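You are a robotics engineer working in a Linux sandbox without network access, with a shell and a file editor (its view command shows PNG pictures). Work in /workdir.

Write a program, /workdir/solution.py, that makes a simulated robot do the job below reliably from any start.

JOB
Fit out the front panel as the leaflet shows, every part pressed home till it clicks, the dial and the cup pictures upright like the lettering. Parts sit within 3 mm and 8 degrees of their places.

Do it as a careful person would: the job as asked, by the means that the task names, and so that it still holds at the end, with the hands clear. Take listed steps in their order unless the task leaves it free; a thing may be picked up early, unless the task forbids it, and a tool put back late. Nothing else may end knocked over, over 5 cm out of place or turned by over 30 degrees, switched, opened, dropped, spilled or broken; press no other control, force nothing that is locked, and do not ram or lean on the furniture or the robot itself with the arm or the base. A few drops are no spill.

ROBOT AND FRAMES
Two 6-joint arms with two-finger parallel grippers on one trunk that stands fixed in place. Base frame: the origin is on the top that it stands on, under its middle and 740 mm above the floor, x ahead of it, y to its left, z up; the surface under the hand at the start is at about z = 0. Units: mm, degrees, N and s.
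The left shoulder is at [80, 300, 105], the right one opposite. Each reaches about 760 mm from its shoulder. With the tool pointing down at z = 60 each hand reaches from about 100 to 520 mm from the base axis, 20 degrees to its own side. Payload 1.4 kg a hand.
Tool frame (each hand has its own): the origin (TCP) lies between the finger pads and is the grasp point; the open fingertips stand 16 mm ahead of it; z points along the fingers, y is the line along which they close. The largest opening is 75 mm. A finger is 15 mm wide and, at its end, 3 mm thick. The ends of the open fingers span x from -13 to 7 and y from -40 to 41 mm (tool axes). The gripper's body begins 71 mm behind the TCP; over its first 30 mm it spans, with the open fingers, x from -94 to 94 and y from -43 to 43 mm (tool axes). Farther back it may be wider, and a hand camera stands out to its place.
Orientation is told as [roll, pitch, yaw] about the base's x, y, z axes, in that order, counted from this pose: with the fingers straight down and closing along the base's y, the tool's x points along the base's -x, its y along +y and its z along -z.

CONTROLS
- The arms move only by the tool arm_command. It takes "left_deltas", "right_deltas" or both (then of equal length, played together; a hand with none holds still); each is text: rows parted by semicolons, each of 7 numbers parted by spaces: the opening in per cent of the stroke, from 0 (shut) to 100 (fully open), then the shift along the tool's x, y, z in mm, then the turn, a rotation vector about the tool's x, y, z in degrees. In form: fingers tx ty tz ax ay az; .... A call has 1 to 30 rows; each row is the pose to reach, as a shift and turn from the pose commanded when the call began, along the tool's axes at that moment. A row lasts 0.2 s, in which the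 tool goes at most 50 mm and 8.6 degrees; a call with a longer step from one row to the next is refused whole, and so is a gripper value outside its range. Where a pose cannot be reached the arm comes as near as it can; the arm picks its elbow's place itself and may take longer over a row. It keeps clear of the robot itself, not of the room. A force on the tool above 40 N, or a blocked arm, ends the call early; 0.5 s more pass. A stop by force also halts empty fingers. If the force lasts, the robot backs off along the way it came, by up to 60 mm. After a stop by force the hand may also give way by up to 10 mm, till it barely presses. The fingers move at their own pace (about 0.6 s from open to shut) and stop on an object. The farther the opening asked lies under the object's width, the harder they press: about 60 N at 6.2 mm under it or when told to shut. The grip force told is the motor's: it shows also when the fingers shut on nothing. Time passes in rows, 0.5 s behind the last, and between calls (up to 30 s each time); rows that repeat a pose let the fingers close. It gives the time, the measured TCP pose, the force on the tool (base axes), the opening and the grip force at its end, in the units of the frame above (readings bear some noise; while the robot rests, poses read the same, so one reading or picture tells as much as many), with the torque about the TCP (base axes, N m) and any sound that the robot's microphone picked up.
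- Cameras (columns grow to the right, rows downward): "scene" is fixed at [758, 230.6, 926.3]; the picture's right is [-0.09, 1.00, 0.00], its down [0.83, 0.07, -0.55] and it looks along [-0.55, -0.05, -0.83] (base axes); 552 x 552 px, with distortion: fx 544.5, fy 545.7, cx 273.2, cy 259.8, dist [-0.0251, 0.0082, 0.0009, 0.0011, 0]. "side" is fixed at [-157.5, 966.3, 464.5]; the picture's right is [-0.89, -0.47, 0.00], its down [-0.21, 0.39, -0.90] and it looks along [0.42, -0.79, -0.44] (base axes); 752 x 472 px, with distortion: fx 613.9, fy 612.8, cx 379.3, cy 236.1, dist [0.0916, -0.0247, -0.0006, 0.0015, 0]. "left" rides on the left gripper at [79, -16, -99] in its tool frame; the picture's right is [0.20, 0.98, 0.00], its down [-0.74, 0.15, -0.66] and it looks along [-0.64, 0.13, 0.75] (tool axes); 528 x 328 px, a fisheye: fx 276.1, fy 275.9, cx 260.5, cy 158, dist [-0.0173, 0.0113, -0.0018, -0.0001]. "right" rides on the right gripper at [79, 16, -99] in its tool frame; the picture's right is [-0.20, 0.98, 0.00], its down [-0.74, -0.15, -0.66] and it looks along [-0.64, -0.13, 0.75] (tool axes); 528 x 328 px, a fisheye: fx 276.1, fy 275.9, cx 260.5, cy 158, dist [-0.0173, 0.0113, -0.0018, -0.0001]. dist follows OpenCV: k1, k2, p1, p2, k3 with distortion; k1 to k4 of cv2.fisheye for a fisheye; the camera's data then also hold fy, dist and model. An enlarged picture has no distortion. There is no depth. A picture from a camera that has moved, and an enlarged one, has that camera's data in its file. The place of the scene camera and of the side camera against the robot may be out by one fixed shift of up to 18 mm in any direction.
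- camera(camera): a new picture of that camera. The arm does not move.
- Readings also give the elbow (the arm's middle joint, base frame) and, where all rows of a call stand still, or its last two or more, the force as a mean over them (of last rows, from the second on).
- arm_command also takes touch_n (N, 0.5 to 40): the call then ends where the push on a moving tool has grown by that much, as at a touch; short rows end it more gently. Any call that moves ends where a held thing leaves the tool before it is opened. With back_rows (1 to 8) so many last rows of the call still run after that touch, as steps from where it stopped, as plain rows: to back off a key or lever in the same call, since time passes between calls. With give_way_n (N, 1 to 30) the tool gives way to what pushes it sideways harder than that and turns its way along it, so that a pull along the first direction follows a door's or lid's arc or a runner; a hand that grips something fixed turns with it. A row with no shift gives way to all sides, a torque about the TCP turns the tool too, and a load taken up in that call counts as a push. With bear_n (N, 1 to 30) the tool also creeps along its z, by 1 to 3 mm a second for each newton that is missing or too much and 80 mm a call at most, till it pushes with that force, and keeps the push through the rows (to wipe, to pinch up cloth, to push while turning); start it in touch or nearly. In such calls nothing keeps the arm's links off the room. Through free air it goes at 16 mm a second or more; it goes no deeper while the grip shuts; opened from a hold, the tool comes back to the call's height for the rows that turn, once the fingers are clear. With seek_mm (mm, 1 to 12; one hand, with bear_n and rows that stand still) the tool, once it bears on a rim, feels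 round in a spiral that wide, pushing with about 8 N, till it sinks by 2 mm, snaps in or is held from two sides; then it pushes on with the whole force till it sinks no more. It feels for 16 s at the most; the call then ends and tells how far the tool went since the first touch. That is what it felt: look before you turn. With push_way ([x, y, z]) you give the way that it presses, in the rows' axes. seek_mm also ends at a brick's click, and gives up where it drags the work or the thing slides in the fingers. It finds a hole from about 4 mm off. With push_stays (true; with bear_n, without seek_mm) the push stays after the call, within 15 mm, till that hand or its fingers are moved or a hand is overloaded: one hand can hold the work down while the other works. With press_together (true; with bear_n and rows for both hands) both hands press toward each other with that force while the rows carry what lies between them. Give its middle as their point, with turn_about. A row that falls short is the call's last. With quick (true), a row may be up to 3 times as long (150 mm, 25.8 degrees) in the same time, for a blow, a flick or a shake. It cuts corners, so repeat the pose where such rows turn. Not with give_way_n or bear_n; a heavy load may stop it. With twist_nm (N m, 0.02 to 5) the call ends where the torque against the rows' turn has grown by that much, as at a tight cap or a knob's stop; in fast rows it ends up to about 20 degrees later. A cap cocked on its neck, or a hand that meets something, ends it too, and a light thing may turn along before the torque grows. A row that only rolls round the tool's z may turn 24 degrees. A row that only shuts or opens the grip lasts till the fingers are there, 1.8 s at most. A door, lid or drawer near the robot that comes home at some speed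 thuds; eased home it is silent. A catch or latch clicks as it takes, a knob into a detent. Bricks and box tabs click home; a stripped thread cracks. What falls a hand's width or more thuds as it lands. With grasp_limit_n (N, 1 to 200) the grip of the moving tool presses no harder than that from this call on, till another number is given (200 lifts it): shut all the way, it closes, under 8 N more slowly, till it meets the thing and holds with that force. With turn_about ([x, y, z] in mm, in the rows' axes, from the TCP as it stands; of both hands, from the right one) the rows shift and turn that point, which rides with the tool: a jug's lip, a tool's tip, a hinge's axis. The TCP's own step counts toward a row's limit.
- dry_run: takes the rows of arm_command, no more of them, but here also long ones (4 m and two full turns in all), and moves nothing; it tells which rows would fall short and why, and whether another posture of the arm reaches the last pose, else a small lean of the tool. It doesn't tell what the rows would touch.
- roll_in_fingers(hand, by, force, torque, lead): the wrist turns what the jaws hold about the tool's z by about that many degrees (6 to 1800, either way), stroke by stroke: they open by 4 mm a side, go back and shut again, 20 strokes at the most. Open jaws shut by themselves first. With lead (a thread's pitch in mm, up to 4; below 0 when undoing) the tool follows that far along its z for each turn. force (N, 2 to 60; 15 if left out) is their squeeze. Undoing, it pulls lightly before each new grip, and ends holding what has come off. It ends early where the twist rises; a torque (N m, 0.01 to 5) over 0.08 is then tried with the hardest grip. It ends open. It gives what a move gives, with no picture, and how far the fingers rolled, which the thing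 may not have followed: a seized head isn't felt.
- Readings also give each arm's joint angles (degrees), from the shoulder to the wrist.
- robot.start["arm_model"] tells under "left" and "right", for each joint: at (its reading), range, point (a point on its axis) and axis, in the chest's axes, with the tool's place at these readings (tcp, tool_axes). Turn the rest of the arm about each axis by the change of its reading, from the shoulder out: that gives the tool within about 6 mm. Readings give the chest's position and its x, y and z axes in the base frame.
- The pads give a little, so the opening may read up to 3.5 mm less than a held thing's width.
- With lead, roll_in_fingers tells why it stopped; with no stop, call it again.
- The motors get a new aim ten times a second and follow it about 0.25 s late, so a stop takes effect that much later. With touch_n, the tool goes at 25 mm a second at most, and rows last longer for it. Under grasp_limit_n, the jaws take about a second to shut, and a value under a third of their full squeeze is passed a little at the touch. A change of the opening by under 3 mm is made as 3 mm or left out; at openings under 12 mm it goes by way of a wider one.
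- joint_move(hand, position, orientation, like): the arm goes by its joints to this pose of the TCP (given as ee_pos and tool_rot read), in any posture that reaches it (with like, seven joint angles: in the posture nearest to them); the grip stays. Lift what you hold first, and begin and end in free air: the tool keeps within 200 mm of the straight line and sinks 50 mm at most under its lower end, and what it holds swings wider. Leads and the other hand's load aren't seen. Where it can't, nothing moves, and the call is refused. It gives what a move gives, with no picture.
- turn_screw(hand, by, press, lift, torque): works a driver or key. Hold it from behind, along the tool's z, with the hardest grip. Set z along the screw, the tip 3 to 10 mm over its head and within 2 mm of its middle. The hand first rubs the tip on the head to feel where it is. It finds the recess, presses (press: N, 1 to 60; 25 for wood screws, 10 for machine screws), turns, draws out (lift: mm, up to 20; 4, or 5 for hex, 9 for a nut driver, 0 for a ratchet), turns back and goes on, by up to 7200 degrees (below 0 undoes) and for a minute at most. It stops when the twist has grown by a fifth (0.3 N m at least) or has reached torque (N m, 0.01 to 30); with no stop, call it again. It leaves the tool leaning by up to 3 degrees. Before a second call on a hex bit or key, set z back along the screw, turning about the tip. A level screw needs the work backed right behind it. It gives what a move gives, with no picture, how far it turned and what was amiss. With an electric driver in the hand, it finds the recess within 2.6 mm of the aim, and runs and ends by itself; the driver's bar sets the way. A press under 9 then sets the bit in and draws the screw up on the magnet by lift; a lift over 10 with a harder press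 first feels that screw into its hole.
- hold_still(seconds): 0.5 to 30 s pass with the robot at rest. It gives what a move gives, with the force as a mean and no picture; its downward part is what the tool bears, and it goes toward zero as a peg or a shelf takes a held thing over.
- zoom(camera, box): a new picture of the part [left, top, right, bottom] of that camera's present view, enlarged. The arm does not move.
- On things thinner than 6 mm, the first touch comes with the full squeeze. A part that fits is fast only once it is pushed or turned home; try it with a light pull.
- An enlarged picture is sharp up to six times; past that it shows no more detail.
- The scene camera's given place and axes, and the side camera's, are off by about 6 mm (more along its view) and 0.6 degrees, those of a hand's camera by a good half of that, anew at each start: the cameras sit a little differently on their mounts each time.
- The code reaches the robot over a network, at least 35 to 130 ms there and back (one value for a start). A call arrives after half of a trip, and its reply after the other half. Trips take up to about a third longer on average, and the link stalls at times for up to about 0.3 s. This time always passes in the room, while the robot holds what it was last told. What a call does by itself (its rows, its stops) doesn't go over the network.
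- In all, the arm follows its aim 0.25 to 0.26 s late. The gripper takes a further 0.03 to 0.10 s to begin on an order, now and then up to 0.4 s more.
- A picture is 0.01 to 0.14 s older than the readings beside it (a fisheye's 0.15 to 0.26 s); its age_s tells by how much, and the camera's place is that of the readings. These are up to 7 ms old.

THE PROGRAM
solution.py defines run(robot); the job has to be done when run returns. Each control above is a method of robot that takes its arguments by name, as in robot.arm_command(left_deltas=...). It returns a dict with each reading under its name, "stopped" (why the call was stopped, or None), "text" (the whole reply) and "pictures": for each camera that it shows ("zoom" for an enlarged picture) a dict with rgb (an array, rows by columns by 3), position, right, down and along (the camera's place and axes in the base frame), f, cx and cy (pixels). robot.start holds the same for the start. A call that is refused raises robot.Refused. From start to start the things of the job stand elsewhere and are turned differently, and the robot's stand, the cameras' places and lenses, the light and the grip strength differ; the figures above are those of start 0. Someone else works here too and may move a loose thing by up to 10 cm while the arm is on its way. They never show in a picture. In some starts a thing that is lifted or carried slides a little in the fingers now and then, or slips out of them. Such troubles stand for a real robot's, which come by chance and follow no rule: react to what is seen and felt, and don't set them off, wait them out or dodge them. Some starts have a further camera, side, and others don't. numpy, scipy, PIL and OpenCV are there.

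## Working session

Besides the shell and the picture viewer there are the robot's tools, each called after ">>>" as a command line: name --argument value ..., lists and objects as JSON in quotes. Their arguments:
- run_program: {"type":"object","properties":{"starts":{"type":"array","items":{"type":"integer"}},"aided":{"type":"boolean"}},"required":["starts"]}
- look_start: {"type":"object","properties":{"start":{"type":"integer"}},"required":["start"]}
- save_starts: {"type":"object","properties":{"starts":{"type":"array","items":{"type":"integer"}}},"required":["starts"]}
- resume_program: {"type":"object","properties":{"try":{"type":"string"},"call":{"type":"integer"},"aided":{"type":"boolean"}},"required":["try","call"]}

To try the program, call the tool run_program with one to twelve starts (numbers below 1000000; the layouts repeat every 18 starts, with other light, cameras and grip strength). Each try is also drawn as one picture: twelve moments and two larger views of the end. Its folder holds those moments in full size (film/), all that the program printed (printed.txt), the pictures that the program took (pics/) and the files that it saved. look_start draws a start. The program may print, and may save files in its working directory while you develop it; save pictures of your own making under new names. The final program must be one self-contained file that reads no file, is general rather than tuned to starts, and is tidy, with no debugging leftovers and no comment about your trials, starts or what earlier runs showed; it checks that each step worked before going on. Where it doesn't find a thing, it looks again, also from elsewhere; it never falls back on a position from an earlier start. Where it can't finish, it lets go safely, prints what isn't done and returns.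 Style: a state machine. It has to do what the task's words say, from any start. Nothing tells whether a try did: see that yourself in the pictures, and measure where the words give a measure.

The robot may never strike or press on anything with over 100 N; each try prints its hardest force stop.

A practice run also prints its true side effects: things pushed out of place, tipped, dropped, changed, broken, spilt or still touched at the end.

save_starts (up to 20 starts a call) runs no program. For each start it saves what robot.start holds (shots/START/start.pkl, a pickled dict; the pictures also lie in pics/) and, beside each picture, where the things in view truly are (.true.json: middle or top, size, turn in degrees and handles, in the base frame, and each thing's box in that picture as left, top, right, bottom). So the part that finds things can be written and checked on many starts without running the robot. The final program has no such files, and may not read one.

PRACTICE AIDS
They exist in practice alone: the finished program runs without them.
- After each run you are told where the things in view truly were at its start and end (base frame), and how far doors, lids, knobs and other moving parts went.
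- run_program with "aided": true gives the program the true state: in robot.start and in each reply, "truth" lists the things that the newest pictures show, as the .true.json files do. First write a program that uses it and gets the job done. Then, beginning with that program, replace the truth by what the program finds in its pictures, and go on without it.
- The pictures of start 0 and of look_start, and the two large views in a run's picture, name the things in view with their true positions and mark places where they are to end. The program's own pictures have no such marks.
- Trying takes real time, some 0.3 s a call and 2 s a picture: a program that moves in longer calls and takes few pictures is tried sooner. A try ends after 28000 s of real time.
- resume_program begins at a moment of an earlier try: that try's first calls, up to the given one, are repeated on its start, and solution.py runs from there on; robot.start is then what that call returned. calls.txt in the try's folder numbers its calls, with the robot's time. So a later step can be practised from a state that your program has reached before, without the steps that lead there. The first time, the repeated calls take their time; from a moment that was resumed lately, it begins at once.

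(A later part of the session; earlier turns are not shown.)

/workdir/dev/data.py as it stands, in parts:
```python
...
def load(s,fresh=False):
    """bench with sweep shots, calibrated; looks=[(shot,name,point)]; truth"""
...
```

```bash
cd /workdir && cat src/k_survey.py src/l_sight.py src/m_bench.py
```

```text
# --------------------------------------------------------------------------- the bench from above
class Overhead:
    """How well each tone shows at height z, on cells of the bench, as a mean over pictures; steep views count most."""
    CELL = 2
    SIZE = (Terrain.SIZE[0] // CELL, Terrain.SIZE[1] // CELL)

    def __init__(self, shots, z, tones, hidden=()):
        self.weight, self.maps = np.zeros(self.SIZE, np.float32), {t: np.zeros(self.SIZE, np.float32) for t in tones}
        cells = np.array([[0, self.CELL, Terrain.CORNER[0]], [self.CELL, 0, Terrain.CORNER[1]], [0, 0, z], [0, 0, 1.0]])
        for shot in shots:
            back = inv(shot.pose)
            rays = shot.coarse_rays()
            steep = np.maximum(0, -(rays @ back[:3, 2]) / np.linalg.norm(rays, axis=2))
            clear = ~shot.covered([shot.hand(2)] + [(shape, back @ T, 3) for shape, T in hidden]) & (steep > 0.3)
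            weight = cv2.resize((clear * steep ** 5 * (250 / shot.pose[2, 3]) ** 2).astype(np.float32), (shot.w, shot.h), interpolation=cv2.INTER_NEAREST)
            weight = cv2.erode(weight, np.ones((3, 3)), borderValue=0)
            H = np.array([[shot.f[0], 0, shot.c[0]], [0, shot.f[1], shot.c[1]], [0, 0, 1]]) @ back[:3] @ cells
            weight, rgb = (cv2.warpPerspective(x, H, self.SIZE[::-1], flags=cv2.INTER_LINEAR | cv2.WARP_INVERSE_MAP) for x in (weight, shot.blurred(1)))
            weight *= H[2, 0] * np.arange(self.SIZE[1]) + (H[2, 1] * np.arange(self.SIZE[0]) + H[2, 2])[:, None] > 0
            seen = weight > 0
            features = colour_features(rgb[seen])
            self.weight += weight
            for tone in tones:
                self.maps[tone][seen] += weight[seen] * likeness(features, tone)
        self.seen = self.weight > 0
        for tone in tones:
            self.maps[tone] /= np.maximum(self.weight, 1e-9)

    def __getitem__(self, tone):
        return self.maps[tone]

    @classmethod
    def place(cls, i, j):
        return Terrain.CORNER + np.array([i, j], float) * cls.CELL

    @classmethod
    def distance(cls, point):
        i, j = np.indices(cls.SIZE) * cls.CELL
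        return np.hypot(i + Terrain.CORNER[0] - point[0], j + Terrain.CORNER[1] - point[1])

    def signed(self, tone):
        """Up to 1 where the tone shows, down to -1 where something else does, 0 where nothing is seen."""
        return np.clip(self.maps[tone] * 3 - 1, -1, 1) * self.seen

    def best_places(self, patches, yaws):
        """For each yaw the best score, x and y of a pattern. Each patch is a map, the weight of its mean, and a rectangle."""
        span = np.arange(-70, 71) * 2.0 * self.CELL
        maps = {id(m): cv2.resize(m.astype(np.float32), None, fx=0.5, fy=0.5, interpolation=cv2.INTER_AREA) for m, *_ in patches}
        found = []
        for yaw in yaws:
            c, s = math.cos(math.radians(yaw)), math.sin(math.radians(yaw))
            x, y = span[:, None] * c + span * s, span * c - span[:, None] * s
            kernels = dict.fromkeys(maps, 0.0)
            for m, weight, (x0, x1, y0, y1) in patches:
                inside = np.clip(np.minimum(np.minimum(x - x0, x1 - x), np.minimum(y - y0, y1 - y)) / (2 * self.CELL) + 0.5, 0, 1)
                kernels[id(m)] += weight * inside / inside.sum()
            score = sum(cv2.filter2D(maps[k], -1, kernels[k].astype(np.float32), borderType=cv2.BORDER_CONSTANT) for k in maps)
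            i, j = np.unravel_index(score.argmax(), score.shape)
            found.append((float(score[i, j]), *self.place(2 * i + 0.5, 2 * j + 0.5), yaw))
        return sorted(found, reverse=True)


def guess_panel(shots, hidden):
    """Score, x, y and yaw of the likeliest place of the panel: a steel plate with a black bezel and a round hole."""
    top = Overhead(shots, PANEL_TOP + 3, ["mat", "black", "steel"], hidden)
    mat, black, steel = top.signed("mat"), top["black"], top.signed("steel")
    return top.best_places([(black, 2.0, (-87, 77, -18, 18)), (black, -1.0, (-87, 77, 26, 50)), (black, -1.0, (-87, 77, -50, -26)),
                            (steel, 0.4, (-215, 215, 28, 52)), (steel, 0.4, (-215, 215, -52, -28)),
                            (steel, -0.3, (-143, -107, -18, 18)), (steel, 0.2, (107, 128, -12, 12)), (steel, 0.1, (-172, -153, -18, 18)),
                            (mat, 0.15, (-220, 220, 60, 80)), (mat, 0.15, (-220, 220, -80, -60)),
                            (mat, 0.1, (226, 246, -55, 55)), (mat, 0.1, (-246, -226, -55, 55))], range(0, 360, 4))[0]


def guess_leaflet(shots, hidden, panel):
    """The pose of the leaflet, whose foot runs about along the panel; None where it isn't in sight."""
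    ground = Overhead(shots, 0, ["mat", "white"], hidden)
    mat, paper = ground.signed("mat"), ground.signed("white")
    back = panel[:2, 1] * np.sign(panel[:2, 1] @ panel[:2, 3])
    score, x, y, yaw = ground.best_places(
        [(paper, 1.0, (-205, 205, 4, 40)), (paper, 1.0, (-205, 205, 40, 160)), (np.maximum(mat, 0), -8.0, (-205, 205, 4, 160)),
         (mat, 0.7, (-210, 210, -10, 0)), (mat, 0.15, (214, 238, -8, 12)), (mat, 0.15, (-238, -214, -8, 12))],
        math.degrees(math.atan2(-back[0], back[1])) + np.arange(-39, 40, 1.5))[0]
    return pose(rot((0, 0, yaw)), (x, y, 0)) if score > 1.2 else None


def opened(mask, mm):
    """What remains of a mask of cells when all that is narrower than mm is taken off."""
    core = cv2.distanceTransform(mask.astype(np.uint8), cv2.DIST_L2, 5) * Overhead.CELL > mm / 2
    return mask & (cv2.distanceTransform((~core).astype(np.uint8), cv2.DIST_L2, 5) * Overhead.CELL <= mm / 2 + 4)


def smooth(cells, mm):
    return cv2.GaussianBlur(cells.astype(np.float32), (0, 0), mm / Overhead.CELL)


class Ground:
    """The bench without the known things: bare mat, flat white boards, and clutter.

    Clutter may be the taller the wider it is, except near the arms' bases, where the hands have passed over it.
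    """

    def __init__(self, shots, hidden, bases):
        low, high = Overhead(shots, 0, ["mat", "white"], hidden), Overhead(shots, BOARD_TOP, ["white"], hidden)
        near = tuple(ndimage.distance_transform_edt(~low.seen, return_distances=False, return_indices=True))
        self.mat = low["mat"][near] > 0.35
        white = (np.minimum(low["white"], np.where(high.seen, high["white"], 1))[near] > 0.4) & ~self.mat
        self.board = white & ~opened(white, 150)
        self.clutter = opened(low.seen & ~self.mat & ~self.board, 56)
        depth = cv2.distanceTransform((self.clutter | ~low.seen & self.clutter[near]).astype(np.uint8), cv2.DIST_L2, 5) * Overhead.CELL
        tallest = np.clip(2 * (np.min([Overhead.distance(base) for base in bases], 0) - 360), 62, 400)
        heights = np.where(depth > 0, np.clip(2 * depth, 62, tallest), BOARD_TOP * opened(self.board, 14)).astype(np.float32)
        self.heights = cv2.resize(heights, Terrain.SIZE[::-1], interpolation=cv2.INTER_NEAREST)
        self.mat &= low.seen


class Spot:
    """A patch of colour that may be a part."""

    def __init__(self, cue, point, strength):
        self.cue, self.point, self.strength, self.visited = cue, point, strength, False
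        self.solid = strength > 0.25


def find_spots(shots, hidden, ground, centre):
    """Small patches of the parts' colours, of white on the mat, and of dark on the boards.

    Those count for less that lie far from the centre or have anything but mat and board around them.
    """
    colours = ["yellow", "green", "blue", "red", "orange", "brown"]
    low, high = Overhead(shots, 14, colours + ["white", "mat"], hidden), Overhead(shots, 26, ["white", "dark"], hidden)
    wide_white = cv2.dilate(opened(smooth(low["white"], 4) > 0.5, 64).astype(np.uint8), np.ones((7, 7)))
    cues = {tone: (low[tone], 14) for tone in colours}
    cues["white"] = (low["white"] * (1 - wide_white), 14)
    cues["dark"] = (high["dark"] * np.clip(smooth(high["white"], 9) * 4 - 1.2, 0, 1) * 2, 26)
    odd = smooth(low.seen & ~ground.mat & ~ground.board, 30)
    fitting = np.clip((680 - Overhead.distance(centre)) / 250, 0, 1) * np.clip(1.6 - 3 * odd, 0, 1) * ~ground.clutter
    spots = []
    for cue, (cells, z) in cues.items():
        strength = (smooth(cells, 5) - 2.0 * smooth(cells, 35)) * fitting
        for i, j in zip(*np.nonzero((strength > 0.06) & (strength == cv2.dilate(strength, np.ones((15, 15)))))):
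            spots.append(Spot(cue, np.append(Overhead.place(i, j), z), float(strength[i, j])))
    return sorted(spots, key=lambda s: -s.strength)
# --------------------------------------------------------------------------- finding a part in a picture
class Window:
    """A square cut from a picture around a point, as if seen head-on, with cells of even size at that point."""

    def __init__(self, shot, point, half, cell, screens):
        self.point, self.cell, self.n = point, cell, int(half / cell)
        self.axes = align(EZ, point)
        span = np.arange(-self.n, self.n + 1) * cell
        self.pts = point + span[:, None, None] * self.axes[:, 1] + span[:, None] * self.axes[:, 0]
        self.valid = shot.shows(self.pts, screens)
        self.rgb = shot.sample(shot.pixels(self.pts), 1 if cell * shot.f[0] / point[2] < 3 else 2)
        self.features, self._odds = colour_features(self.rgb), {}
        self.background = 0.06 + sum(self.like(tone) * cv2.blur(self.like(tone), (int(90 / cell),) * 2) for tone in ("mat", "steel", "black"))
        slope = np.sqrt(sum((cv2.Sobel(self.rgb, -1, *d, scale=1 / 8) ** 2).sum(2) for d in ((1, 0), (0, 1))))
        self.edges = cv2.GaussianBlur((slope / (slope + 8) - 0.4) * self.valid, (0, 0), 0.7)

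    def like(self, tone):
        return likeness(self.features, tone).astype(np.float32)

    def odds(self, tone):
        """The log odds, in each cell, of a thing of this tone against the background."""
        if tone not in self._odds:
            like = 0.25 if TONE_NAMES[tone] == "chrome" else self.like(tone)
            self._odds[tone] = (np.log((0.06 + like) / self.background) * self.valid).astype(np.float32)
        return self._odds[tone]

    def paint(self, shape, T, half):
        """The tones that the shape shows at pose T, in the cells within half mm of the middle."""
        margin = max(0, self.n - int(half / self.cell) - 1)
        pts = self.pts[margin:len(self.pts) - margin, margin:len(self.pts) - margin]
        return shape.paint(inv(T)[:3, 3], apply(inv(T), pts.reshape(-1, 3))).reshape(pts.shape[:2])

    def slide(self, shape, T):
        """The best score of the shape as it slides across the window, and the ray through its origin there."""
        tones = self.paint(shape, T, shape.radius + 2)
        rim = cv2.morphologyEx((tones + 1).astype(np.uint8), cv2.MORPH_GRADIENT, np.ones((3, 3))) > 0
        layers = [(self.odds(tone), tones == tone) for tone in np.unique(tones[tones >= 0])] + [(3 * self.edges, rim)]
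        score = sum(cv2.matchTemplate(cells, mask.astype(np.float32), cv2.TM_CCORR) for cells, mask in layers)
        i, j = np.unravel_index(score.argmax(), score.shape)
        return float(score[i, j]) * self.cell ** 2, self.pts[i + len(tones) // 2, j + len(tones) // 2]


class Sighting:
    """A part fitted to a picture: local is its pose in the camera's frame, pose in the base frame.

    agreement tells how well its faces have their colours, shown how much of it is in sight, and evidence sums up both
    its colours and its edges, for the choice between parts and between poses.
    """

    def __init__(self, shot, part, start, prior, screens, reaches=(14, 9, 5, 3)):
        self.shot, self.part, self.flat, self.ground = shot, part, False, 0.0
        self.fit = part.fit(shot, start, prior, reaches, screens)
        self.local, self.pose = self.fit.T, shot.pose @ self.fit.T
        self.agreement = self.shown = self.evidence = 0.0
        if self.fit.count:
            self._weigh(Window(shot, self.local[:3, 3], part.shape.radius + 1, part.shape.radius / 26, screens))

    def _weigh(self, window):
        tones = window.paint(self.part.shape, self.local, self.part.shape.radius + 1)
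        masks = {tone: (tones == tone) & window.valid for tone in np.unique(tones[(tones >= 0) & window.valid])}
        likes = np.array([(window.like(tone)[m].mean(), m.sum() ** 0.5) for tone, m in masks.items() if TONE_NAMES[tone] != "chrome"])
        if len(likes):
            self.agreement, self.shown = float(np.average(likes[:, 0], weights=likes[:, 1])), float(window.valid[tones >= 0].mean())
            colours = sum(np.minimum(1.0, window.like(tone) * 14 - 5)[m].sum() if TONE_NAMES[tone] != "chrome" else 0.0 for tone, m in masks.items())
            self.evidence = colours * window.cell ** 2 + 8 * self.fit.count * (self.fit.support - 0.5)

    @property
    def quality(self):
        return self.fit.merit * self.agreement


def search(shot, part, point, reach, screens):
    """The best sighting of a part that lies on the bench within about reach mm of a point; None if that is out of view."""
    back, eye = inv(shot.pose), shot.pose[:3, 3]
    if apply(back, point)[2] < 30 or eye[2] < point[2] + 30:
        return None
    window, found = Window(shot, apply(back, point), reach + part.shape.radius + 4, part.shape.radius / 15, screens), []
    for up in part.rests + part.leans:
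        for yaw in range(0, 360, 360 if part.round and abs(up[2]) > 0.99 else 15):
            T = part.resting(up, yaw, EZ * BOARD_TOP / 2)
            T[:3, 3] = eye + (point - eye) * (T[2, 3] - eye[2]) / (point[2] - eye[2])
            score, ray = window.slide(part.shape, back @ T)
            ray = shot.pose[:3, :3] @ ray
            T[:3, 3] = eye + ray * (T[2, 3] - eye[2]) / min(ray[2], -1.0)
            found.append((score, T))
    starts = []
    for _, T in sorted(found, key=lambda x: -x[0]):
        if len(starts) < part.tries and all(part.turned_by(T, other) > 25 for other in starts):
            starts.append(T)
    rough = sorted((Sighting(shot, part, back @ T, near(back @ T, (6, 6, 4, 12, 12, 20), back[:3, :3]), screens) for T in starts), key=lambda s: -s.evidence)
    if rough[0].agreement < 0.4:
        return rough[0]
    boards, sightings = boards_around(shot, rough[0], screens), []
    for T in [s.pose for s in rough[:part.tries // 3 + 1]]:
        sightings.append(lying(shot, part, T, boards, False, screens))
        flat = pose(part.nearest_rest(T[:3, :3]), T[:3, 3])
        if apart(flat, T)[1] < 20:
            sightings.append(lying(shot, part, flat, boards, True, screens))
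    return max(sightings, key=lambda s: s.evidence)


def boards_around(shot, sighting, screens):
    """The outlines on the bench of the white boards near a part; they are convex, so their hulls reach on under it."""
    span, back = np.arange(-60.0, 61.0), inv(shot.pose)
    pts = np.dstack([*np.meshgrid(span + sighting.pose[0, 3], span + sighting.pose[1, 3]), np.full((121, 121), BOARD_TOP)])
    seen = apply(back, pts)
    white = likeness(colour_features(shot.sample(shot.pixels(seen))), "steel") > 0.5
    white &= shot.shows(seen, [*screens, (sighting.part.shape, sighting.local, 1.5)])
    outlines = cv2.findContours(cv2.morphologyEx(white.astype(np.uint8), cv2.MORPH_OPEN, np.ones((4, 4))), cv2.RETR_EXTERNAL, cv2.CHAIN_APPROX_SIMPLE)[0]
    return [(cv2.convexHull(o) + pts[0, 0, :2]).astype(np.float32) for o in outlines if cv2.contourArea(o) > 500]


def lying(shot, part, T, boards, flat, screens):
    """A sighting of a part that stands on the mat or a board, about as at pose T. One that lies flat counts for more."""
    back, eye = inv(shot.pose), shot.pose[:3, 3]

    def drop(T):
        return (part.shape.verts @ T[2, :3]).min()

    def set_on(z):
        return pose(T[:3, :3], eye + (T[:3, 3] - eye) * (z - drop(T) - eye[2]) / (T[2, 3] - eye[2]))
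    foot = apply(set_on(BOARD_TOP), np.zeros(3) if flat else part.shape.verts[(part.shape.verts @ T[2, :3]).argmin()])
    z = BOARD_TOP * any(cv2.pointPolygonTest(board, foot[:2].tolist(), True) > (0 if flat else 3) for board in boards)
    start = back @ set_on(z)
    loose = near(start, (6, 6, 6, 0.7, 0.7, 20) if flat else (6, 6, 6, 10, 10, 20), back[:3, :3])

    def prior(local):
        placed = shot.pose @ local
        return np.append(loose(local), (placed[2, 3] + drop(T if flat else placed) - z) / 0.8)
    sighting = Sighting(shot, part, start, prior, screens, (8, 5, 4, 3))
    sighting.flat, sighting.ground = flat, z
    sighting.evidence += 0.6 * flat * sighting.fit.count
    return sighting
# --------------------------------------------------------------------------- what is known of the bench
class Bench:
    """Both arms, and all that their cameras have found."""
    RINGS = [((-12, 88, 99), (105, 70, 35, 0, -35, -70)), ((-10, 78, 92), (-62, -32, -2, 28, 58, 88))]

    def __init__(self, robot):
        self.arms, self.parts = [Arm(robot, hand) for hand in ("left", "right")], parts_in_order()
        self.stand = stand_shape([arm.kin.base for arm in self.arms])
        self.calibration = self.leaflet = self.ground = None
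        self.shots, self.spots = [], []

    def seat(self, part):
        return self.calibration.panel() @ part.seat

    def place_of(self, part):
        return self.seat(part) if part.home else part.pose

    def fixtures(self):
        things = [(self.stand, np.eye(4))] + ([(PANEL, self.calibration.panel())] if self.calibration else [])
        return things + ([] if self.leaflet is None else [(LEAFLET, self.leaflet)])

    def known_parts(self, but=None):
        return [(part.shape, self.place_of(part)) for part in self.parts if part is not but and self.place_of(part) is not None]

    def screens(self, shot, but=None):
        back = inv(shot.pose)
        return [(shape, back @ T, 1.5) for shape, T in self.known_parts(but)]

    def terrain(self, arm, but=None):
        """All that this arm has to keep clear of, with the other arm parked."""
        terrain = Terrain(self.ground and self.ground.heights)
        for shape, T in [(PANEL, self.calibration.panel())] + self.known_parts(but):
            terrain.add(shape, T)
        if self.leaflet is not None:
            for depth in range(0, 140, 3):
                terrain.stack(apply(self.leaflet, rect(430, 196 - depth, 0, 0, 96 + depth / 2)), 2 * depth + 6)
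        for spot in self.spots:
            if spot.solid:
                terrain.stack(circle(26, 0, *spot.point[:2]), 31)
        other = self.arms[arm is self.arms[0]]
        terrain.stack(np.vstack([circle(130, 0, *other.kin.base[:2]), circle(220, 0, *other.tool(self.parked(other))[:2, 3])]), 500)
        return terrain

    @staticmethod
    def parked(arm):
        return tucked(100 * arm.side)

    def travel(self, arm, goal, but=None, load=None):
        """Moves an arm to these angles, clear of everything, once the other arm is out of the way."""
        for mover, q in ((other, self.parked(other)) for other in self.arms if other is not arm):
            if np.abs(mover.q - q).max() > 8:
                self._travel(mover, q, None, None)
        self._travel(arm, goal, but, load)

    def _travel(self, arm, goal, but, load):
        path = None if np.isnan(goal).any() else route(arm, self.terrain(arm, but), goal, load)
        if path is None:
            raise Blocked("no free way")
        arm.anchor()
        arm.follow(path)

    def view(self, point, facing=None, used=(), arms=None):
        """Brings a camera to where it sees a point well; returns that arm."""
        views = [(*viewpoint(arm, self.terrain(arm), point, facing, used), arm) for arm in arms or self.arms]
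        cost, T, arm = min(views, key=lambda v: v[0])
        if cost > 5000:
            raise Blocked("no place to look from")
        arm.opening = OPEN
        self.travel(arm, arm.angles_for(T))
        return arm

    def sweep(self, offset):
        """Takes pictures all round each arm, from close above its base."""
        self.shots = []
        for arm in self.arms:
            arm.opening = OPEN
            for posture, azimuths in self.RINGS:
                for azimuth in azimuths:
                    arm.follow([np.array([(azimuth + offset) * arm.side, *posture, 0.0, 0.0])])
                    self.shots.append(arm.zoom((100, 0, 428, 328)))
            arm.follow([self.parked(arm)])

    def find_panel(self):
        """Finds the panel in the sweep's pictures, and learns from them what it can about the arms."""
        x, y, yaw = guess_panel(self.shots, [(self.stand, np.eye(4))])[1:]

        def showing(guess):
            def share(shot):
                T = inv(shot.pose) @ guess.panel()
                return np.sum(250 / np.linalg.norm(apply(T, Matches(shot, PANEL, T, 3, 6.0, [shot.hand()]).pts), axis=1))
            return [shot for shot in sorted(self.shots, key=share, reverse=True) if share(shot) > 30]
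        guesses = [Calibration(self.arms, x, y, yaw + flip, self.calibration) for flip in (0, 180)]
        self.calibration = max(guesses, key=lambda guess: sum(guess.fit(shot).merit for shot in showing(guess)[:5]))
        return sum(self.see_panel(shot) for shot in showing(self.calibration)) >= 2

    def calibrate(self, arm):
        """Looks at the near stretch of the panel from several sides."""
        points = sorted(apply(self.calibration.panel(), [(x, 0, 0) for x in (-140, -70, 0, 70, 140)]), key=lambda p: np.linalg.norm(p - arm.kin.base))
        ways = []
        for point in (points[0], points[0], points[2], points[1]):
            self.view(point, used=[point + way for way in ways], arms=[arm])
            shot = arm.look(point, 220)
            ways.append(shot.pose[:3, 3] - point)
            self.see_panel(shot)

    def see_panel(self, shot):
        return self.calibration.update(shot, self.calibration.fit(shot, self.screens(shot)))

    def map_ground(self):
        self.leaflet = None
        self.leaflet = guess_leaflet(self.shots, self.fixtures(), self.calibration.panel())
        hidden = self.fixtures() + self.known_parts()
        self.ground = Ground(self.shots, hidden, [arm.kin.base for arm in self.arms])
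        self.spots = find_spots(self.shots, hidden, self.ground, self.calibration.place)
```

```bash
cd /workdir && for f in lib data ev_sight record replay x8 build; do echo "#### $f"; cat dev/$f.py; done
```

```text
#### lib
import glob as _g, pickle, json, os, sys, time
for _f in sorted(_g.glob('/workdir/src/*.py')):
    exec(compile(open(_f).read(),_f,'exec'))
sys.path.insert(0,'/workdir/dev')
from grid import grid
np.set_printoptions(precision=2,suppress=True,linewidth=170)
exec(open('/workdir/dev/vis.py').read())
exec(open('/workdir/dev/bundle.py').read())
exec(open('/workdir/dev/replay.py').read())
exec(open('/workdir/dev/truth.py').read())
#### data
exec(open('/workdir/dev/lib.py').read())
DIRS={s:('012' if s in (7,9) else '013' if s<7 else '014')+f'_start{s}' for s in range(18)}
COL=dict(yellow=(0,255,255),green=(0,255,0),blue=(255,80,0),red=(0,0,255),orange=(0,140,255),brown=(30,60,120),white=(255,255,255),dark=(255,0,255))
def load(s,fresh=False):
    """bench with sweep shots, calibrated; looks=[(shot,name,point)]; truth"""
    robot=Replay(DIRS[s]); b=Bench(robot); x=pickle.load(open(robot.dir+'/looks.pkl','rb')); idx={n:(name,p) for n,name,p in x['looks']}
    cf=f'/workdir/cache/cal{s}.pkl'; c=pickle.load(open(cf,'rb')) if os.path.exists(cf) and not fresh else None
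    looks,cal=[],[]
    for n,(name,kw,r) in enumerate(robot.log):
        if name=='zoom':
            a=b.arms[kw['camera']=='right']; robot.n=n
            if kw['box']==[130,68,390,328] and len(b.shots)==0:
                if c is None: a.find_fingers()
            elif len(b.shots)<24: b.shots.append(a.zoom(kw['box']))
            elif n in idx: looks.append((a.zoom(kw['box']),*idx[n]))
            else: cal.append(a.zoom(kw['box']))
        elif 'refused' not in r:
            for a in b.arms: a.take(r)
    if c is None:
        ok=b.find_panel(); p0=b.calibration.place.copy(); oks=[b.see_panel(x) for x in cal]
        c=dict(mounts=[a.mount for a in b.arms],errors=[a.errors for a in b.arms],place=b.calibration.place,cov=b.calibration.cov,ok=ok,oks=oks,p0=p0); pickle.dump(c,open(cf,'wb'))
    for a,m,e in zip(b.arms,c['mounts'],c['errors']): a.mount=m; a.learn(e)
    b.calibration=Calibration(b.arms,*c['place']); b.calibration.cov=c['cov']; b.c=c; b.cal_shots=cal
    return b,looks,x['truth']
def show_ground(ground,spots,leaf,truth):
    h=ground.heights[::2,::2]; im=np.dstack([np.where(h>20,80,h*20),ground.mat*70+np.where(h>20,0,h*20),np.where(h>20,60+h*.45,h*20)]).astype(np.uint8)[::-1,::-1].copy()
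    P=lambda p:(int((800-p[1])/2),int((900-p[0])/2))
    if leaf is not None: cv2.polylines(im,[np.array([P(p) for p in apply(leaf,rect(420,193,0,0,96))])],True,(255,255,0),1)
    for t in truth:
        if 'leaf' in t['name'] or 'board' in t['name']: cv2.polylines(im,[np.array([P(p) for p in apply(pose(rot((0,0,t['yaw'])),t['centre']),rect(*t['size'][:2],0))])],True,(0,0,255),1)
        else: cv2.drawMarker(im,P(t['centre']),(0,0,0),cv2.MARKER_CROSS,14,2)
    for s in spots: cv2.circle(im,P(s.point),int(3+s.strength*14),COL[s.cue],2)
    return im
def pmap(f,xs):
    import multiprocessing as mp
    cv2.setNumThreads(1)
    with mp.get_context('fork').Pool(2) as p: return p.map(f,list(xs),1)
#### ev_sight
exec(open('/workdir/dev/data.py').read())
NAME={'white button cap':0,'yellow button cap':1,'green button cap':2,'blue button cap':3,'red button cap':4,'panel gauge':5,'orange pilot lens':6,'green pilot lens':7,'mains rocker':8,'walnut knob':9}
def crop(shot,S,size=150,text=''):
    im=draw(shot,[(S.part.shape,S.local)],2); u=shot.pixels(S.local[:3,3])*2; h=int((S.part.shape.radius+8)*shot.f[0]/max(50,S.local[2,3])*2)
    im=cv2.resize(cv2.getRectSubPix(im,(2*h,2*h),tuple(float(x) for x in u)),(size,size),interpolation=cv2.INTER_AREA)
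    for k,t in enumerate(text.split('\n')): cv2.putText(im,t,(2,10+k*(size-14)),0,.36,(0,0,0),3); cv2.putText(im,t,(2,10+k*(size-14)),0,.36,(0,255,255),1)
    return im
def f(s):
    b,looks,truth=load(s); out=[]
    for shot,name,p in looks:
        if name not in NAME or s==8: continue
        t0=time.time(); S=search(shot,b.parts[NAME[name]],p,25,[shot.hand(),(PANEL,inv(shot.pose)@b.calibration.panel(),1)])
        if S is None: continue
        t=min((t for t in truth if t['name']==name),key=lambda t:np.linalg.norm(p-t['centre']))
        d=S.pose[:3,3]-t['centre']; dy=wrap(math.degrees(math.atan2(S.pose[1,0],S.pose[0,0]))-t['yaw'])
        out.append((NAME[name],s,d,dy,between(S.pose[:3,2],EZ),S.fit.support,S.agreement,S.shown,time.time()-t0,S.flat,
           crop(shot,S,150,f"{s} s{S.fit.support:.2f} a{S.agreement:.2f} t{between(S.pose[:3,2],EZ):.0f}\n{d[0]:.0f} {d[1]:.0f} {d[2]:.0f} y{dy:.0f} {'F' if S.flat else ''}{S.ground:.0f}")))
    return out
if __name__=='__main__':
    R=sorted((x for o in pmap(f,range(18)) for x in o),key=lambda x:x[:2])
    grid('/workdir/pics/g.png',[x[-1] for x in R if x[5]<.65 or abs(x[2]).max()>4.5 or abs(x[2][2])>2 or not x[-2] or (x[0]<6 and x[4]>6)],12)
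    for k in range(10):
        X=[x for x in R if x[0]==k]; print(k,len(X),'med d',np.median([x[2] for x in X],0),'mad',np.median([abs(x[2]) for x in X],0),'sup',np.percentile([x[5] for x in X],[10,50]),'agr',np.percentile([x[6] for x in X],[10,50]),'t',np.mean([x[8] for x in X]).round(1))
#### record
import pickle as _pickle, time as _time, traceback as _tb
class Recorder:
    def __init__(s,robot):
        s.robot,s.start,s.Refused,s.log=robot,robot.start,robot.Refused,[]
    def __getattr__(s,name):
        def call(**kw):
            try: r=getattr(s.robot,name)(**kw)
            except s.Refused as e:
                s.log.append((name,kw,{'refused':str(e)})); raise
            s.log.append((name,kw,{**r,'pictures':{k:{**p,'rgb':None} for k,p in r.get('pictures',{}).items()}})); return r
        return call
_plain_run=run
def run(robot):
    r=Recorder(robot); t0=_time.time(); c0=_time.process_time()
    try: _plain_run(r)
    except Exception: print(_tb.format_exc()[-900:])
    finally:
        _pickle.dump(dict(start=robot.start,log=r.log),open('log.pkl','wb'))
        print(f'calls {len(r.log)} real {_time.time()-t0:.0f} cpu {_time.process_time()-c0:.0f} began {_time.strftime("%M:%S",_time.gmtime(t0))}')
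#### replay
class Diverged(BaseException): pass
class Replay:
    class Refused(Exception): pass
    def __init__(s,d,strict=False):
        d=d if d.startswith('/') else _g.glob('/workdir/runs/'+d)[0]
        x=pickle.load(open(d+'/log.pkl','rb')); s.dir,s.start,s.log,s.n,s.strict,s.stop=d,x['start'],x['log'],0,strict,None
        s.files=sorted((f for f in _g.glob(d+'/pics/*_zoom.png')),key=lambda f:int(f.split('/')[-1].split('_')[0]))
        s.zoom_index=np.cumsum([n=='zoom' and 'refused' not in r for n,k,r in s.log])-1
    def reply(s,n):
        r=s.log[n][2]
        if s.log[n][0]=='zoom': r={**r,'pictures':{'zoom':{**r['pictures']['zoom'],'rgb':cv2.imread(s.files[s.zoom_index[n]])[:,:,::-1].copy()}}}
        return r
    def __getattr__(s,name):
        def call(**kw):
            if s.n>=len(s.log) or s.n==s.stop or s.log[s.n][0]!=name or (s.strict and s.log[s.n][1]!=kw): raise Diverged(f'call {s.n}: {name}')
            s.n+=1
            if 'refused' in s.log[s.n-1][2]: raise s.Refused(s.log[s.n-1][2]['refused'])
            return s.reply(s.n-1)
        return call
#### x8
def run(robot):
    import pickle
    b=Bench(robot)
    for a in b.arms:
        a.anchor(); a.follow([tucked(0),b.parked(a)]); a.find_fingers()
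    b.sweep(0); ok=b.find_panel(); b.map_ground()
    for a in b.arms: b.calibrate(a)
    b.map_ground()
    truth={}
    for r in [robot.start]+[x[2] for x in robot.log]:
        for t in r.get('truth',[]):
            if not any(k[0]==t['name'] and np.hypot(*(np.array(k[1])-t['centre'])[:2])<(30 if 'knob' in t['name'] or 'board' in t['name'] else 999) for k in truth): truth[t['name'],tuple(t['centre'])]=t
    parts=[t for t in truth.values() if any(w in t['name'] for w in ('button cap','gauge','pilot lens','rocker','walnut')) and np.hypot(*t['centre'][:2])<800]
    rng=np.random.default_rng(0); jobs=[(t['name'],np.array(t['centre'])+[*rng.normal(0,5,2),0]) for t in parts]
    for s in b.spots:
        if len(jobs)<len(parts)+3 and min(np.hypot(*(s.point-p)[:2]) for n,p in jobs)>45: jobs.append(('spot '+s.cue,s.point))
    jobs.sort(key=lambda j:math.atan2(j[1][1],j[1][0])); looks=[]
    for n,p in jobs:
        try: a=b.view(p); a.look(p,130); looks.append((len(robot.log)-1,n,p))
        except Blocked as e: print(n,e)
    if b.leaflet is not None:
        a=b.arms[int(b.leaflet[1,3]<0)]; p=apply(b.leaflet,(0,85,170)); az=math.degrees(math.atan2(*(p-a.kin.base)[1::-1]))
        a.opening=OPEN; b.travel(a,np.array([az,-14,76,85,0,0.])); a.look(p,500); looks.append((len(robot.log)-1,'leaflet',p))
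    pickle.dump(dict(looks=looks,truth=list(truth.values())),open('looks.pkl','wb')); print(ok,len(parts))
#### build
import sys,glob
# usage: build.py [main file] ; concatenates src/*.py (+ experiment main)
parts=sys.argv[1:] 
if len(parts)==0: files=sorted(glob.glob('/workdir/src/*.py'))
else:
    upto=parts[0]; files=[f for f in sorted(glob.glob('/workdir/src/*.py')) if f.split('/')[-1][0]<=upto]+parts[1:]
open('/workdir/solution.py','w').write('\n'.join(open(f).read().rstrip('\n')+'\n\n' for f in files).rstrip('\n')+'\n')
```

```bash
cd /workdir && cat dev/x5.py; ls runs; python3 - <<'E'
import json,glob
f=sorted(glob.glob('/workdir/shots/0/pics/*scene*.true.json'))
print(f)
d=json.load(open(f[0]))
for t in (d if isinstance(d,list) else d.get('things',d)):
    print({k:v for k,v in t.items() if k!='box'})
E
```

```text
import pickle
np.set_printoptions(precision=1,suppress=True,linewidth=170)
exec(open('/workdir/dev/vis.py').read()) if False else None
LOG=[]
def snap(shot,items,txt=''):
    im=shot.rgb[:,:,::-1].copy()
    for shape,T in items:
        e,s=shape.outline(inv(T)[:3,3],1.2); P=apply(T,shape.on_edges(e,s)[0]); P=P[P[:,2]>10]
        for u in shot.pixels(P):
            if abs(u).max()<3000: cv2.circle(im,(int(u[0]*16),int(u[1]*16)),9,(255,0,255),-1,cv2.LINE_AA,4)
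    cv2.putText(im,txt,(3,16),0,.55,(0,0,0),3); cv2.putText(im,txt,(3,16),0,.55,(0,255,255),1)
    cv2.imwrite(f'v{len(LOG):03d}.png',im); LOG.append(txt)
def goto(a,T):
    q=a.angles_for(T); up=a.angles_for(raised(a.tool(),max(0,110-a.tool()[2,3]))); up2=a.angles_for(raised(T,max(0,110-T[2,3])))
    return a.follow([x for x in (up,up2,q) if not np.isnan(x).any()])
def see_panel(a,cal,p,size=170,wide=False,screens=(),txt=None):
    shot=a.look(p,size); T0=inv(shot.T)@cal.panel(); rng=np.random.default_rng(0)
    sc=[(finger_shape(a.width),inv(a.mount),1.0)]+[(s,inv(a.mount)@G,1.0) for s,G in screens]
    pr=lambda T:offset_from(inv(T),inv(T0))/np.array([20,20,20,5,5,5.])
    starts=[T0]+([pose(rot(rng.normal(0,2,3)),rng.normal(0,5,3))@T0 for k in range(15)] if wide else [])
    f=max((Fit([shot],PANEL,T,pr,(30,20,12,8,5,3) if wide else (14,8,5,3),3.0,sc) for T in starts),key=lambda f:f.support*f.count)
    ok=f.support>.5 and cal.update(shot,f)
    print('panel',round(f.support,2),f.count,ok,round(getattr(cal,'surprise',0),1),cal.place)
    return shot,f
def setup(robot):
    truth={}
    for t in robot.start['truth']: truth[t['name']+('2' if t['name'] in truth else '')]=t
    arms=[Arm(robot,h) for h in ('left','right')]; t=truth['front panel']; cal=Calibration(arms,t['centre'][0],t['centre'][1],t['yaw'])
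    for a in arms:
        a.anchor(); a.follow([np.array([a.side*70,-10,88,95,0,0.])]); print(a.find_fingers(),a.mount[:3,3])
    rng=np.random.default_rng(2)
    for a in arms:
        n=0
        while n<4:
            p=apply(cal.panel(),[rng.uniform(-150,150),rng.uniform(-10,10),0]); R=rot((0,0,rng.uniform(-180,180)))@TOOL_DOWN@rot((rng.uniform(-15,15),rng.uniform(-30,10),0))
            T=pose(R,p+[0,0,80])@shift(20,0,0); q=a.angles_for(T)
            if a.kin.slack(q)<5 or (T@a.mount)[2,3]<150: continue
            goto(a,T); see_panel(a,cal,apply(a.tool()@a.mount,[0,-25,150]),170,True); n+=1
        a.follow([np.array([a.q[0],-10,88,95,0,0.]),np.array([a.side*70,-10,88,95,0,0.])])
    return truth,arms,cal
def fit_part(a,shape,W,sig,n=20,size=90):
    shot=a.look(W[:3,3],size); T0=inv(shot.T)@W; rng=np.random.default_rng(0); sc=[(finger_shape(a.width),inv(a.mount),.7)]
    fr=shot.T[:3,:3].T
    f=max((Fit([shot],shape,pose(p=fr@(rng.normal(0,1,3)*sig[:3]*.6*(k>0)))@T0,near(T0,sig,fr),(20,10,5,3),1.0,sc) for k in range(n)),key=lambda f:f.support)
    return shot,f,shot.T@f.T
def say(a,txt):
    r=a.reply; print(txt,'t',r['t'],'F',r[a.hand+'_contact_force'],'w',a.width,'stopped',r['stopped'],'|',' '.join(l for l in r['text'].split('\n') if not l.startswith(('left_','right_','chest','t:')))[:400])
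def pick_place(robot,arms,cal,shape,W,seat,grips,w,half,style,off=(0,0)):
    best=None
    for a in arms:
        for G in grips:
            s=min(a.kin.slack(a.angles_for(W@G)),a.kin.slack(a.angles_for(seat@G)),a.kin.slack(a.angles_for(raised(W@G,50))))
            if best is None or s>best[0]: best=(s,a,G)
    s,a,G=best
    if s<3: print('no grasp'); return
    a.opening=min(75,w+22); goto(a,raised(W@G,45))
    shot,f,W=fit_part(a,shape,W,np.array([3,3,2,1,1,4.])); print('part',round(f.support,2),W[:3,3])
    a.line(W@G); print('settle',a.settle(W@G,np.array([0,0,10.]),1.2))
    a.grip(0); say(a,'grip'); G=inv(W)@a.tool(); a.line(raised(a.tool(),50))
    shot,f,W2=fit_part(a,shape,a.tool()@inv(G),np.array([2,2,2,3,3,3.])); G2=inv(W2)@a.tool(); print('inhand',round(f.support,2),offset_from(inv(G2),inv(G))); G=G2
    snap(shot,[(shape,f.T)],'inhand')
    foot=apply(inv(G),[0,0,-half])
    goto(a,raised(seat,style['hover']+15)@G)
    for k in range(2):
        goal=shift(*(seat[:3,:3]@[off[0],off[1],0]))@raised(seat,style['hover'])@G
        if k==0: a.line(goal)
        else: goal=a.tool()@inv(a.mount@f.T)@inv(np.eye(4)) if False else a.tool()@a.mount@f.T@inv(cal0)@goal
        print('settle',a.settle(goal,foot,0.9))
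        cal0=cal.panel() if k==0 else cal0
        shot,f=see_panel(a,cal,seat[:3,3],170,False,[(shape,inv(G))])
        rel=inv(inv(cal0)@seat)@inv(f.T)@inv(a.mount)@inv(G); print('  rel',apply(rel,[0,0,-half])+[0,0,half],rotvec(rel[:3,:3]))
    snap(shot,[(PANEL,f.T),(shape,inv(a.mount)@inv(G))],'hover')
    z0=a.tool()[:3,3].copy()
    def state(txt):
        say(a,txt); print('    moved',a.tool()[:3,3]-z0)
    down=(a.aim[:3,:3].T@(a.kin.fk(a.q)[:3,:3]@a.tool()[:3,:3].T)@-EZ).tolist()
    if style['mode']=='line':
        a.line(raised(a.tool(),-style['hover']-2),3.0,touch_n=8); state('line')
    for force in style['forces']:
        a.command([a.aim]*style.get('rows',8),bear_n=force,push_way=down,**({'seek_mm':5} if style['mode']=='seek' else {})); state(f'bear{force}')
    shot,f=see_panel(a,cal,seat[:3,3],170,False,[(shape,inv(G))]); snap(shot,[(PANEL,f.T)],'pressed')
    a.grip(min(75,w+12)); state('open'); a.command([raised(a.aim,z) for z in (5,15,30,45,45)]); state('up'); a.anchor()
    shot,f,W=fit_part(a,shape,seat,np.array([2,2,4,3,3,3.]),30); snap(shot,[(shape,f.T)],'after'); rel=inv(seat)@W; print('final',round(f.support,2),rel[:3,3],rotvec(rel[:3,:3]))
    a.follow([a.angles_for(raised(a.tool(),30)),np.array([a.q[0],-10,88,95,0,0.]),np.array([a.side*70,-10,88,95,0,0.])])
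def run(robot):
    truth,arms,cal=setup(robot)
    Wof=lambda n:pose(rot((0,0,truth[n]['yaw'])),truth[n]['centre'])
    styles=[dict(mode='line',hover=11,forces=[5,15,28]),dict(mode='bear',hover=11,forces=[5,15,28]),dict(mode='seek',hover=11,forces=[28]),dict(mode='seek',hover=11,forces=[28]),dict(mode='line',hover=11,forces=[28])]
    offs=[(0,0),(0,0),(0,0),(3,2),(2,0)]
    for k,c in enumerate(('white','yellow','green','blue','red')):
        print('==',c); grips=[pose(rot((0,0,y))@TOOL_DOWN@rot((0,t,0)),[0,0,4])@shift(-1,0,-11) for y in (0,180) for t in (0,15,-15)]
        pick_place(robot,arms,cal,cap_shape(c),Wof(c+' button cap'),cal.panel()@shift(SOCKET_X[k],0,8.5),grips,20,8.5,styles[k],offs[k])
    print('== gauge'); grips=[pose(rot((0,0,y))@TOOL_DOWN,[0,0,11])@shift(-1,0,-11) for y in range(0,360,30)]
    pick_place(robot,arms,cal,gauge_shape(),Wof('panel gauge'),cal.panel()@shift(-125,0,-4.6),grips,54,17.5,dict(mode='line',hover=27,forces=[5,15,28]))
    for n,x in (('walnut knob',-190),('walnut knob2',190)):
        print('==',n); grips=[pose(rot((0,0,y))@TOOL_DOWN,[0,0,2])@shift(-1,0,-9) for y in range(0,360,30)]
        pick_place(robot,arms,cal,knob_shape(),Wof(n),cal.panel()@shift(x,0,19.3)@turn(0,0,truth[n]['yaw']-cal.place[2]),grips,42,14,dict(mode='line',hover=24,forces=[5,15,28]))
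002_start13
003_start13
004_start13
005_start13
006_start2
006_start7
006_start9
007_start10
007_start14
008_start10
008_start14
009_start14
010_start14
011_start0
011_start7
012_start7
012_start9
013_start0
013_start1
013_start2
013_start3
013_start4
013_start5
013_start6
013_start8
014_start10
014_start11
014_start12
014_start13
014_start14
014_start15
014_start16
014_start17
014_start8
015_start0
015_start15
015_start3
015_start8
['/workdir/shots/0/pics/000_scene.true.json']
{'name': 'front panel', 'centre': [240.0, 197.0, 27.0], 'size': [440.0, 110.0, 54.0], 'yaw': -100.0, 'tilt': 0, 'foot_top_z': [0.0, 54.0]}
{'name': 'white button cap', 'centre': [347.0, 525.0, 9.0], 'size': [22.0, 20.0, 17.0], 'yaw': -179.0, 'tilt': 0, 'foot_top_z': [0.0, 17.0]}
{'name': 'yellow button cap', 'centre': [183.0, 482.0, 9.0], 'size': [22.0, 20.0, 17.0], 'yaw': 22.0, 'tilt': 0, 'foot_top_z': [0.0, 17.0]}
{'name': 'green button cap', 'centre': [137.0, 468.0, 9.0], 'size': [22.0, 20.0, 17.0], 'yaw': -48.0, 'tilt': 0, 'foot_top_z': [0.0, 17.0]}
{'name': 'blue button cap', 'centre': [387.0, 444.0, 17.0], 'size': [22.0, 20.0, 17.0], 'yaw': -58.0, 'tilt': 0, 'foot_top_z': [8.0, 25.0]}
{'name': 'red button cap', 'centre': [255.0, 596.0, 9.0], 'size': [22.0, 20.0, 17.0], 'yaw': -142.0, 'tilt': 0, 'foot_top_z': [0.0, 17.0]}
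{'name': 'panel gauge', 'centre': [478.0, -80.0, 26.0], 'size': [54.0, 54.0, 35.0], 'yaw': 160.0, 'tilt': 0, 'foot_top_z': [8.0, 43.0]}
{'name': 'green pilot lens', 'centre': [418.0, 366.0, 16.0], 'size': [18.0, 18.0, 34.0], 'yaw': -168.0, 'tilt': 81, 'foot_top_z': [5.0, 28.0]}
{'name': 'orange pilot lens', 'centre': [395.0, 166.0, 9.0], 'size': [18.0, 18.0, 34.0], 'yaw': -135.0, 'tilt': 81, 'foot_top_z': [-6.0, 23.0]}
{'name': 'mains rocker', 'centre': [440.0, 191.0, 13.0], 'size': [27.0, 35.0, 33.0], 'yaw': -20.0, 'tilt': 82, 'foot_top_z': [-3.0, 29.0]}
{'name': 'walnut knob', 'centre': [134.0, 555.0, 14.0], 'size': [42.0, 42.0, 28.0], 'yaw': 31.0, 'tilt': 0, 'foot_top_z': [0.0, 28.0]}
{'name': 'walnut knob', 'centre': [201.0, -111.0, 14.0], 'size': [42.0, 42.0, 28.0], 'yaw': 123.0, 'tilt': 0, 'foot_top_z': [0.0, 28.0]}
{'name': 'kitting board', 'centre': [405.0, 355.0, 4.0], 'size': [250.0, 100.0, 8.0], 'yaw': -90.0, 'tilt': 0, 'foot_top_z': [0.0, 8.0]}
{'name': 'leaflet', 'centre': [611.0, 232.0, 133.0], 'size': [420.0, 193.0, 265.0], 'yaw': -89.0, 'tilt': 0, 'foot_top_z': [0.0, 265.0]}
{'name': 'brass union nut', 'centre': [584.0, -297.0, 12.0], 'size': [23.0, 20.0, 15.0], 'yaw': -91.0, 'tilt': 0, 'foot_top_z': [4.0, 19.0]}
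{'name': 'brass union nut', 'centre': [584.0, -330.0, 12.0], 'size': [23.0, 20.0, 15.0], 'yaw': -15.0, 'tilt': 0, 'foot_top_z': [4.0, 19.0]}
```

View /workdir/start0/pics/000_scene.png

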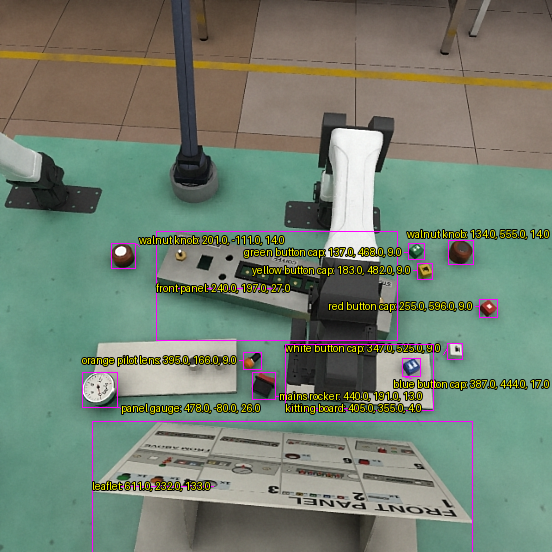

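```bash
cd /workdir && ls runs/010_start14 runs/010_start14/pics | head -60; cat runs/010_start14/printed.txt | cut -c1-220 | head -70
```

```text
runs/010_start14:
calls.txt
data.pkl
film
film.png
pics
printed.txt
solution.py

runs/010_start14/pics:
000_left.json
000_left.png
000_right.json
000_right.png
000_scene.json
000_scene.png
000_side.json
000_side.png
['stopped', 'text', 't', 'left_ee_pos', 'left_tool_rot', 'left_contact_force', 'left_moment', 'left_grip_width', 'left_grip_force', 'left_joint angles', 'left_elbow', 'right_ee_pos', 'right_tool_rot', 'right_contact_forc
```

```bash
cd /workdir && cut -c1-200 runs/011_start0/printed.txt | sed -n 10,110p
```

```text
(no output)
```

```bash
cd /workdir && ls runs/011_start0 runs/011_start7 | head -80; cat dev/vis.py | head -20; cat dev/grid.py
```

```text
runs/011_start0:
calls.txt
film
film.png
log.pkl
pics
printed.txt
solution.py

runs/011_start7:
calls.txt
film
film.png
log.pkl
pics
printed.txt
solution.py
def draw(shot,items,scale=1,matches=True):
    im=cv2.resize(shot.rgb[:,:,::-1],None,fx=scale,fy=scale,interpolation=cv2.INTER_CUBIC).copy()
    for it in items:
        shape,T=it[:2]; col=it[2] if len(it)>2 else (255,0,255)
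        d=max(60,np.linalg.norm(T[:3,3]) if shape.radius<100 else 150)
        e,s=shape.outline(inv(T)[:3,3],4*d/shot.f[0]/scale); P=apply(T,shape.on_edges(e,s)[0]); P=P[P[:,2]>10]
        for u in (shot.pixels(P)+0.5)*scale-0.5:
            if abs(u).max()<3000: cv2.circle(im,(int(round(u[0]*16)),int(round(u[1]*16))),10,col,-1,cv2.LINE_AA,4)
    return im
def label(im,s,y=14):
    cv2.putText(im,s,(3,y),0,.5,(0,0,0),3); cv2.putText(im,s,(3,y),0,.5,(0,255,255),1); return im
def calibrate(build,P,names,obs,prior_sig=3.0,reaches=(5,3,2),step=2.0,rounds=3,screens=None,verbose=True):
    """obs: list of dict(shots,T,prior); adjusts the params P[names] and the poses."""
    P=dict(P); P0=dict(P)
    for it in range(rounds):
        shape=build(P); H=np.zeros((len(names),)*2); g=np.zeros(len(names)); sup=[]
        alt=[build({**P,n:P[n]+0.01}) for n in names]
        for o in obs:
            f=Fit(o['shots'],shape,o['T'],o['prior'],reaches,step,o.get('screens',())); o['T']=f.T; o['fit']=f; sup.append(f.support)
            if f.support<0.3: continue
import sys,cv2,numpy as np
def grid(out,files,cols=3,size=None,label=True):
    ims=[cv2.imread(f) if isinstance(f,str) else f for f in files]
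    if size: ims=[cv2.resize(i,(size,int(size*i.shape[0]/i.shape[1])),interpolation=cv2.INTER_CUBIC if size>i.shape[1] else cv2.INTER_AREA) for i in ims]
    h=max(i.shape[0] for i in ims); w=max(i.shape[1] for i in ims)
    rows=(len(ims)+cols-1)//cols
    g=np.zeros((rows*h,cols*w,3),np.uint8)
    for k,i in enumerate(ims):
        r,c=divmod(k,cols); g[r*h:r*h+i.shape[0],c*w:c*w+i.shape[1]]=i
        if label and isinstance(files[k],str): cv2.putText(g,files[k].split('/')[-1][:-4],(c*w+3,r*h+14),0,0.5,(255,0,255),1)
    cv2.imwrite(out,g)
if __name__=='__main__':
    grid('/workdir/pics/g.png',sys.argv[3:],int(sys.argv[1]),int(sys.argv[2]) or None)
```

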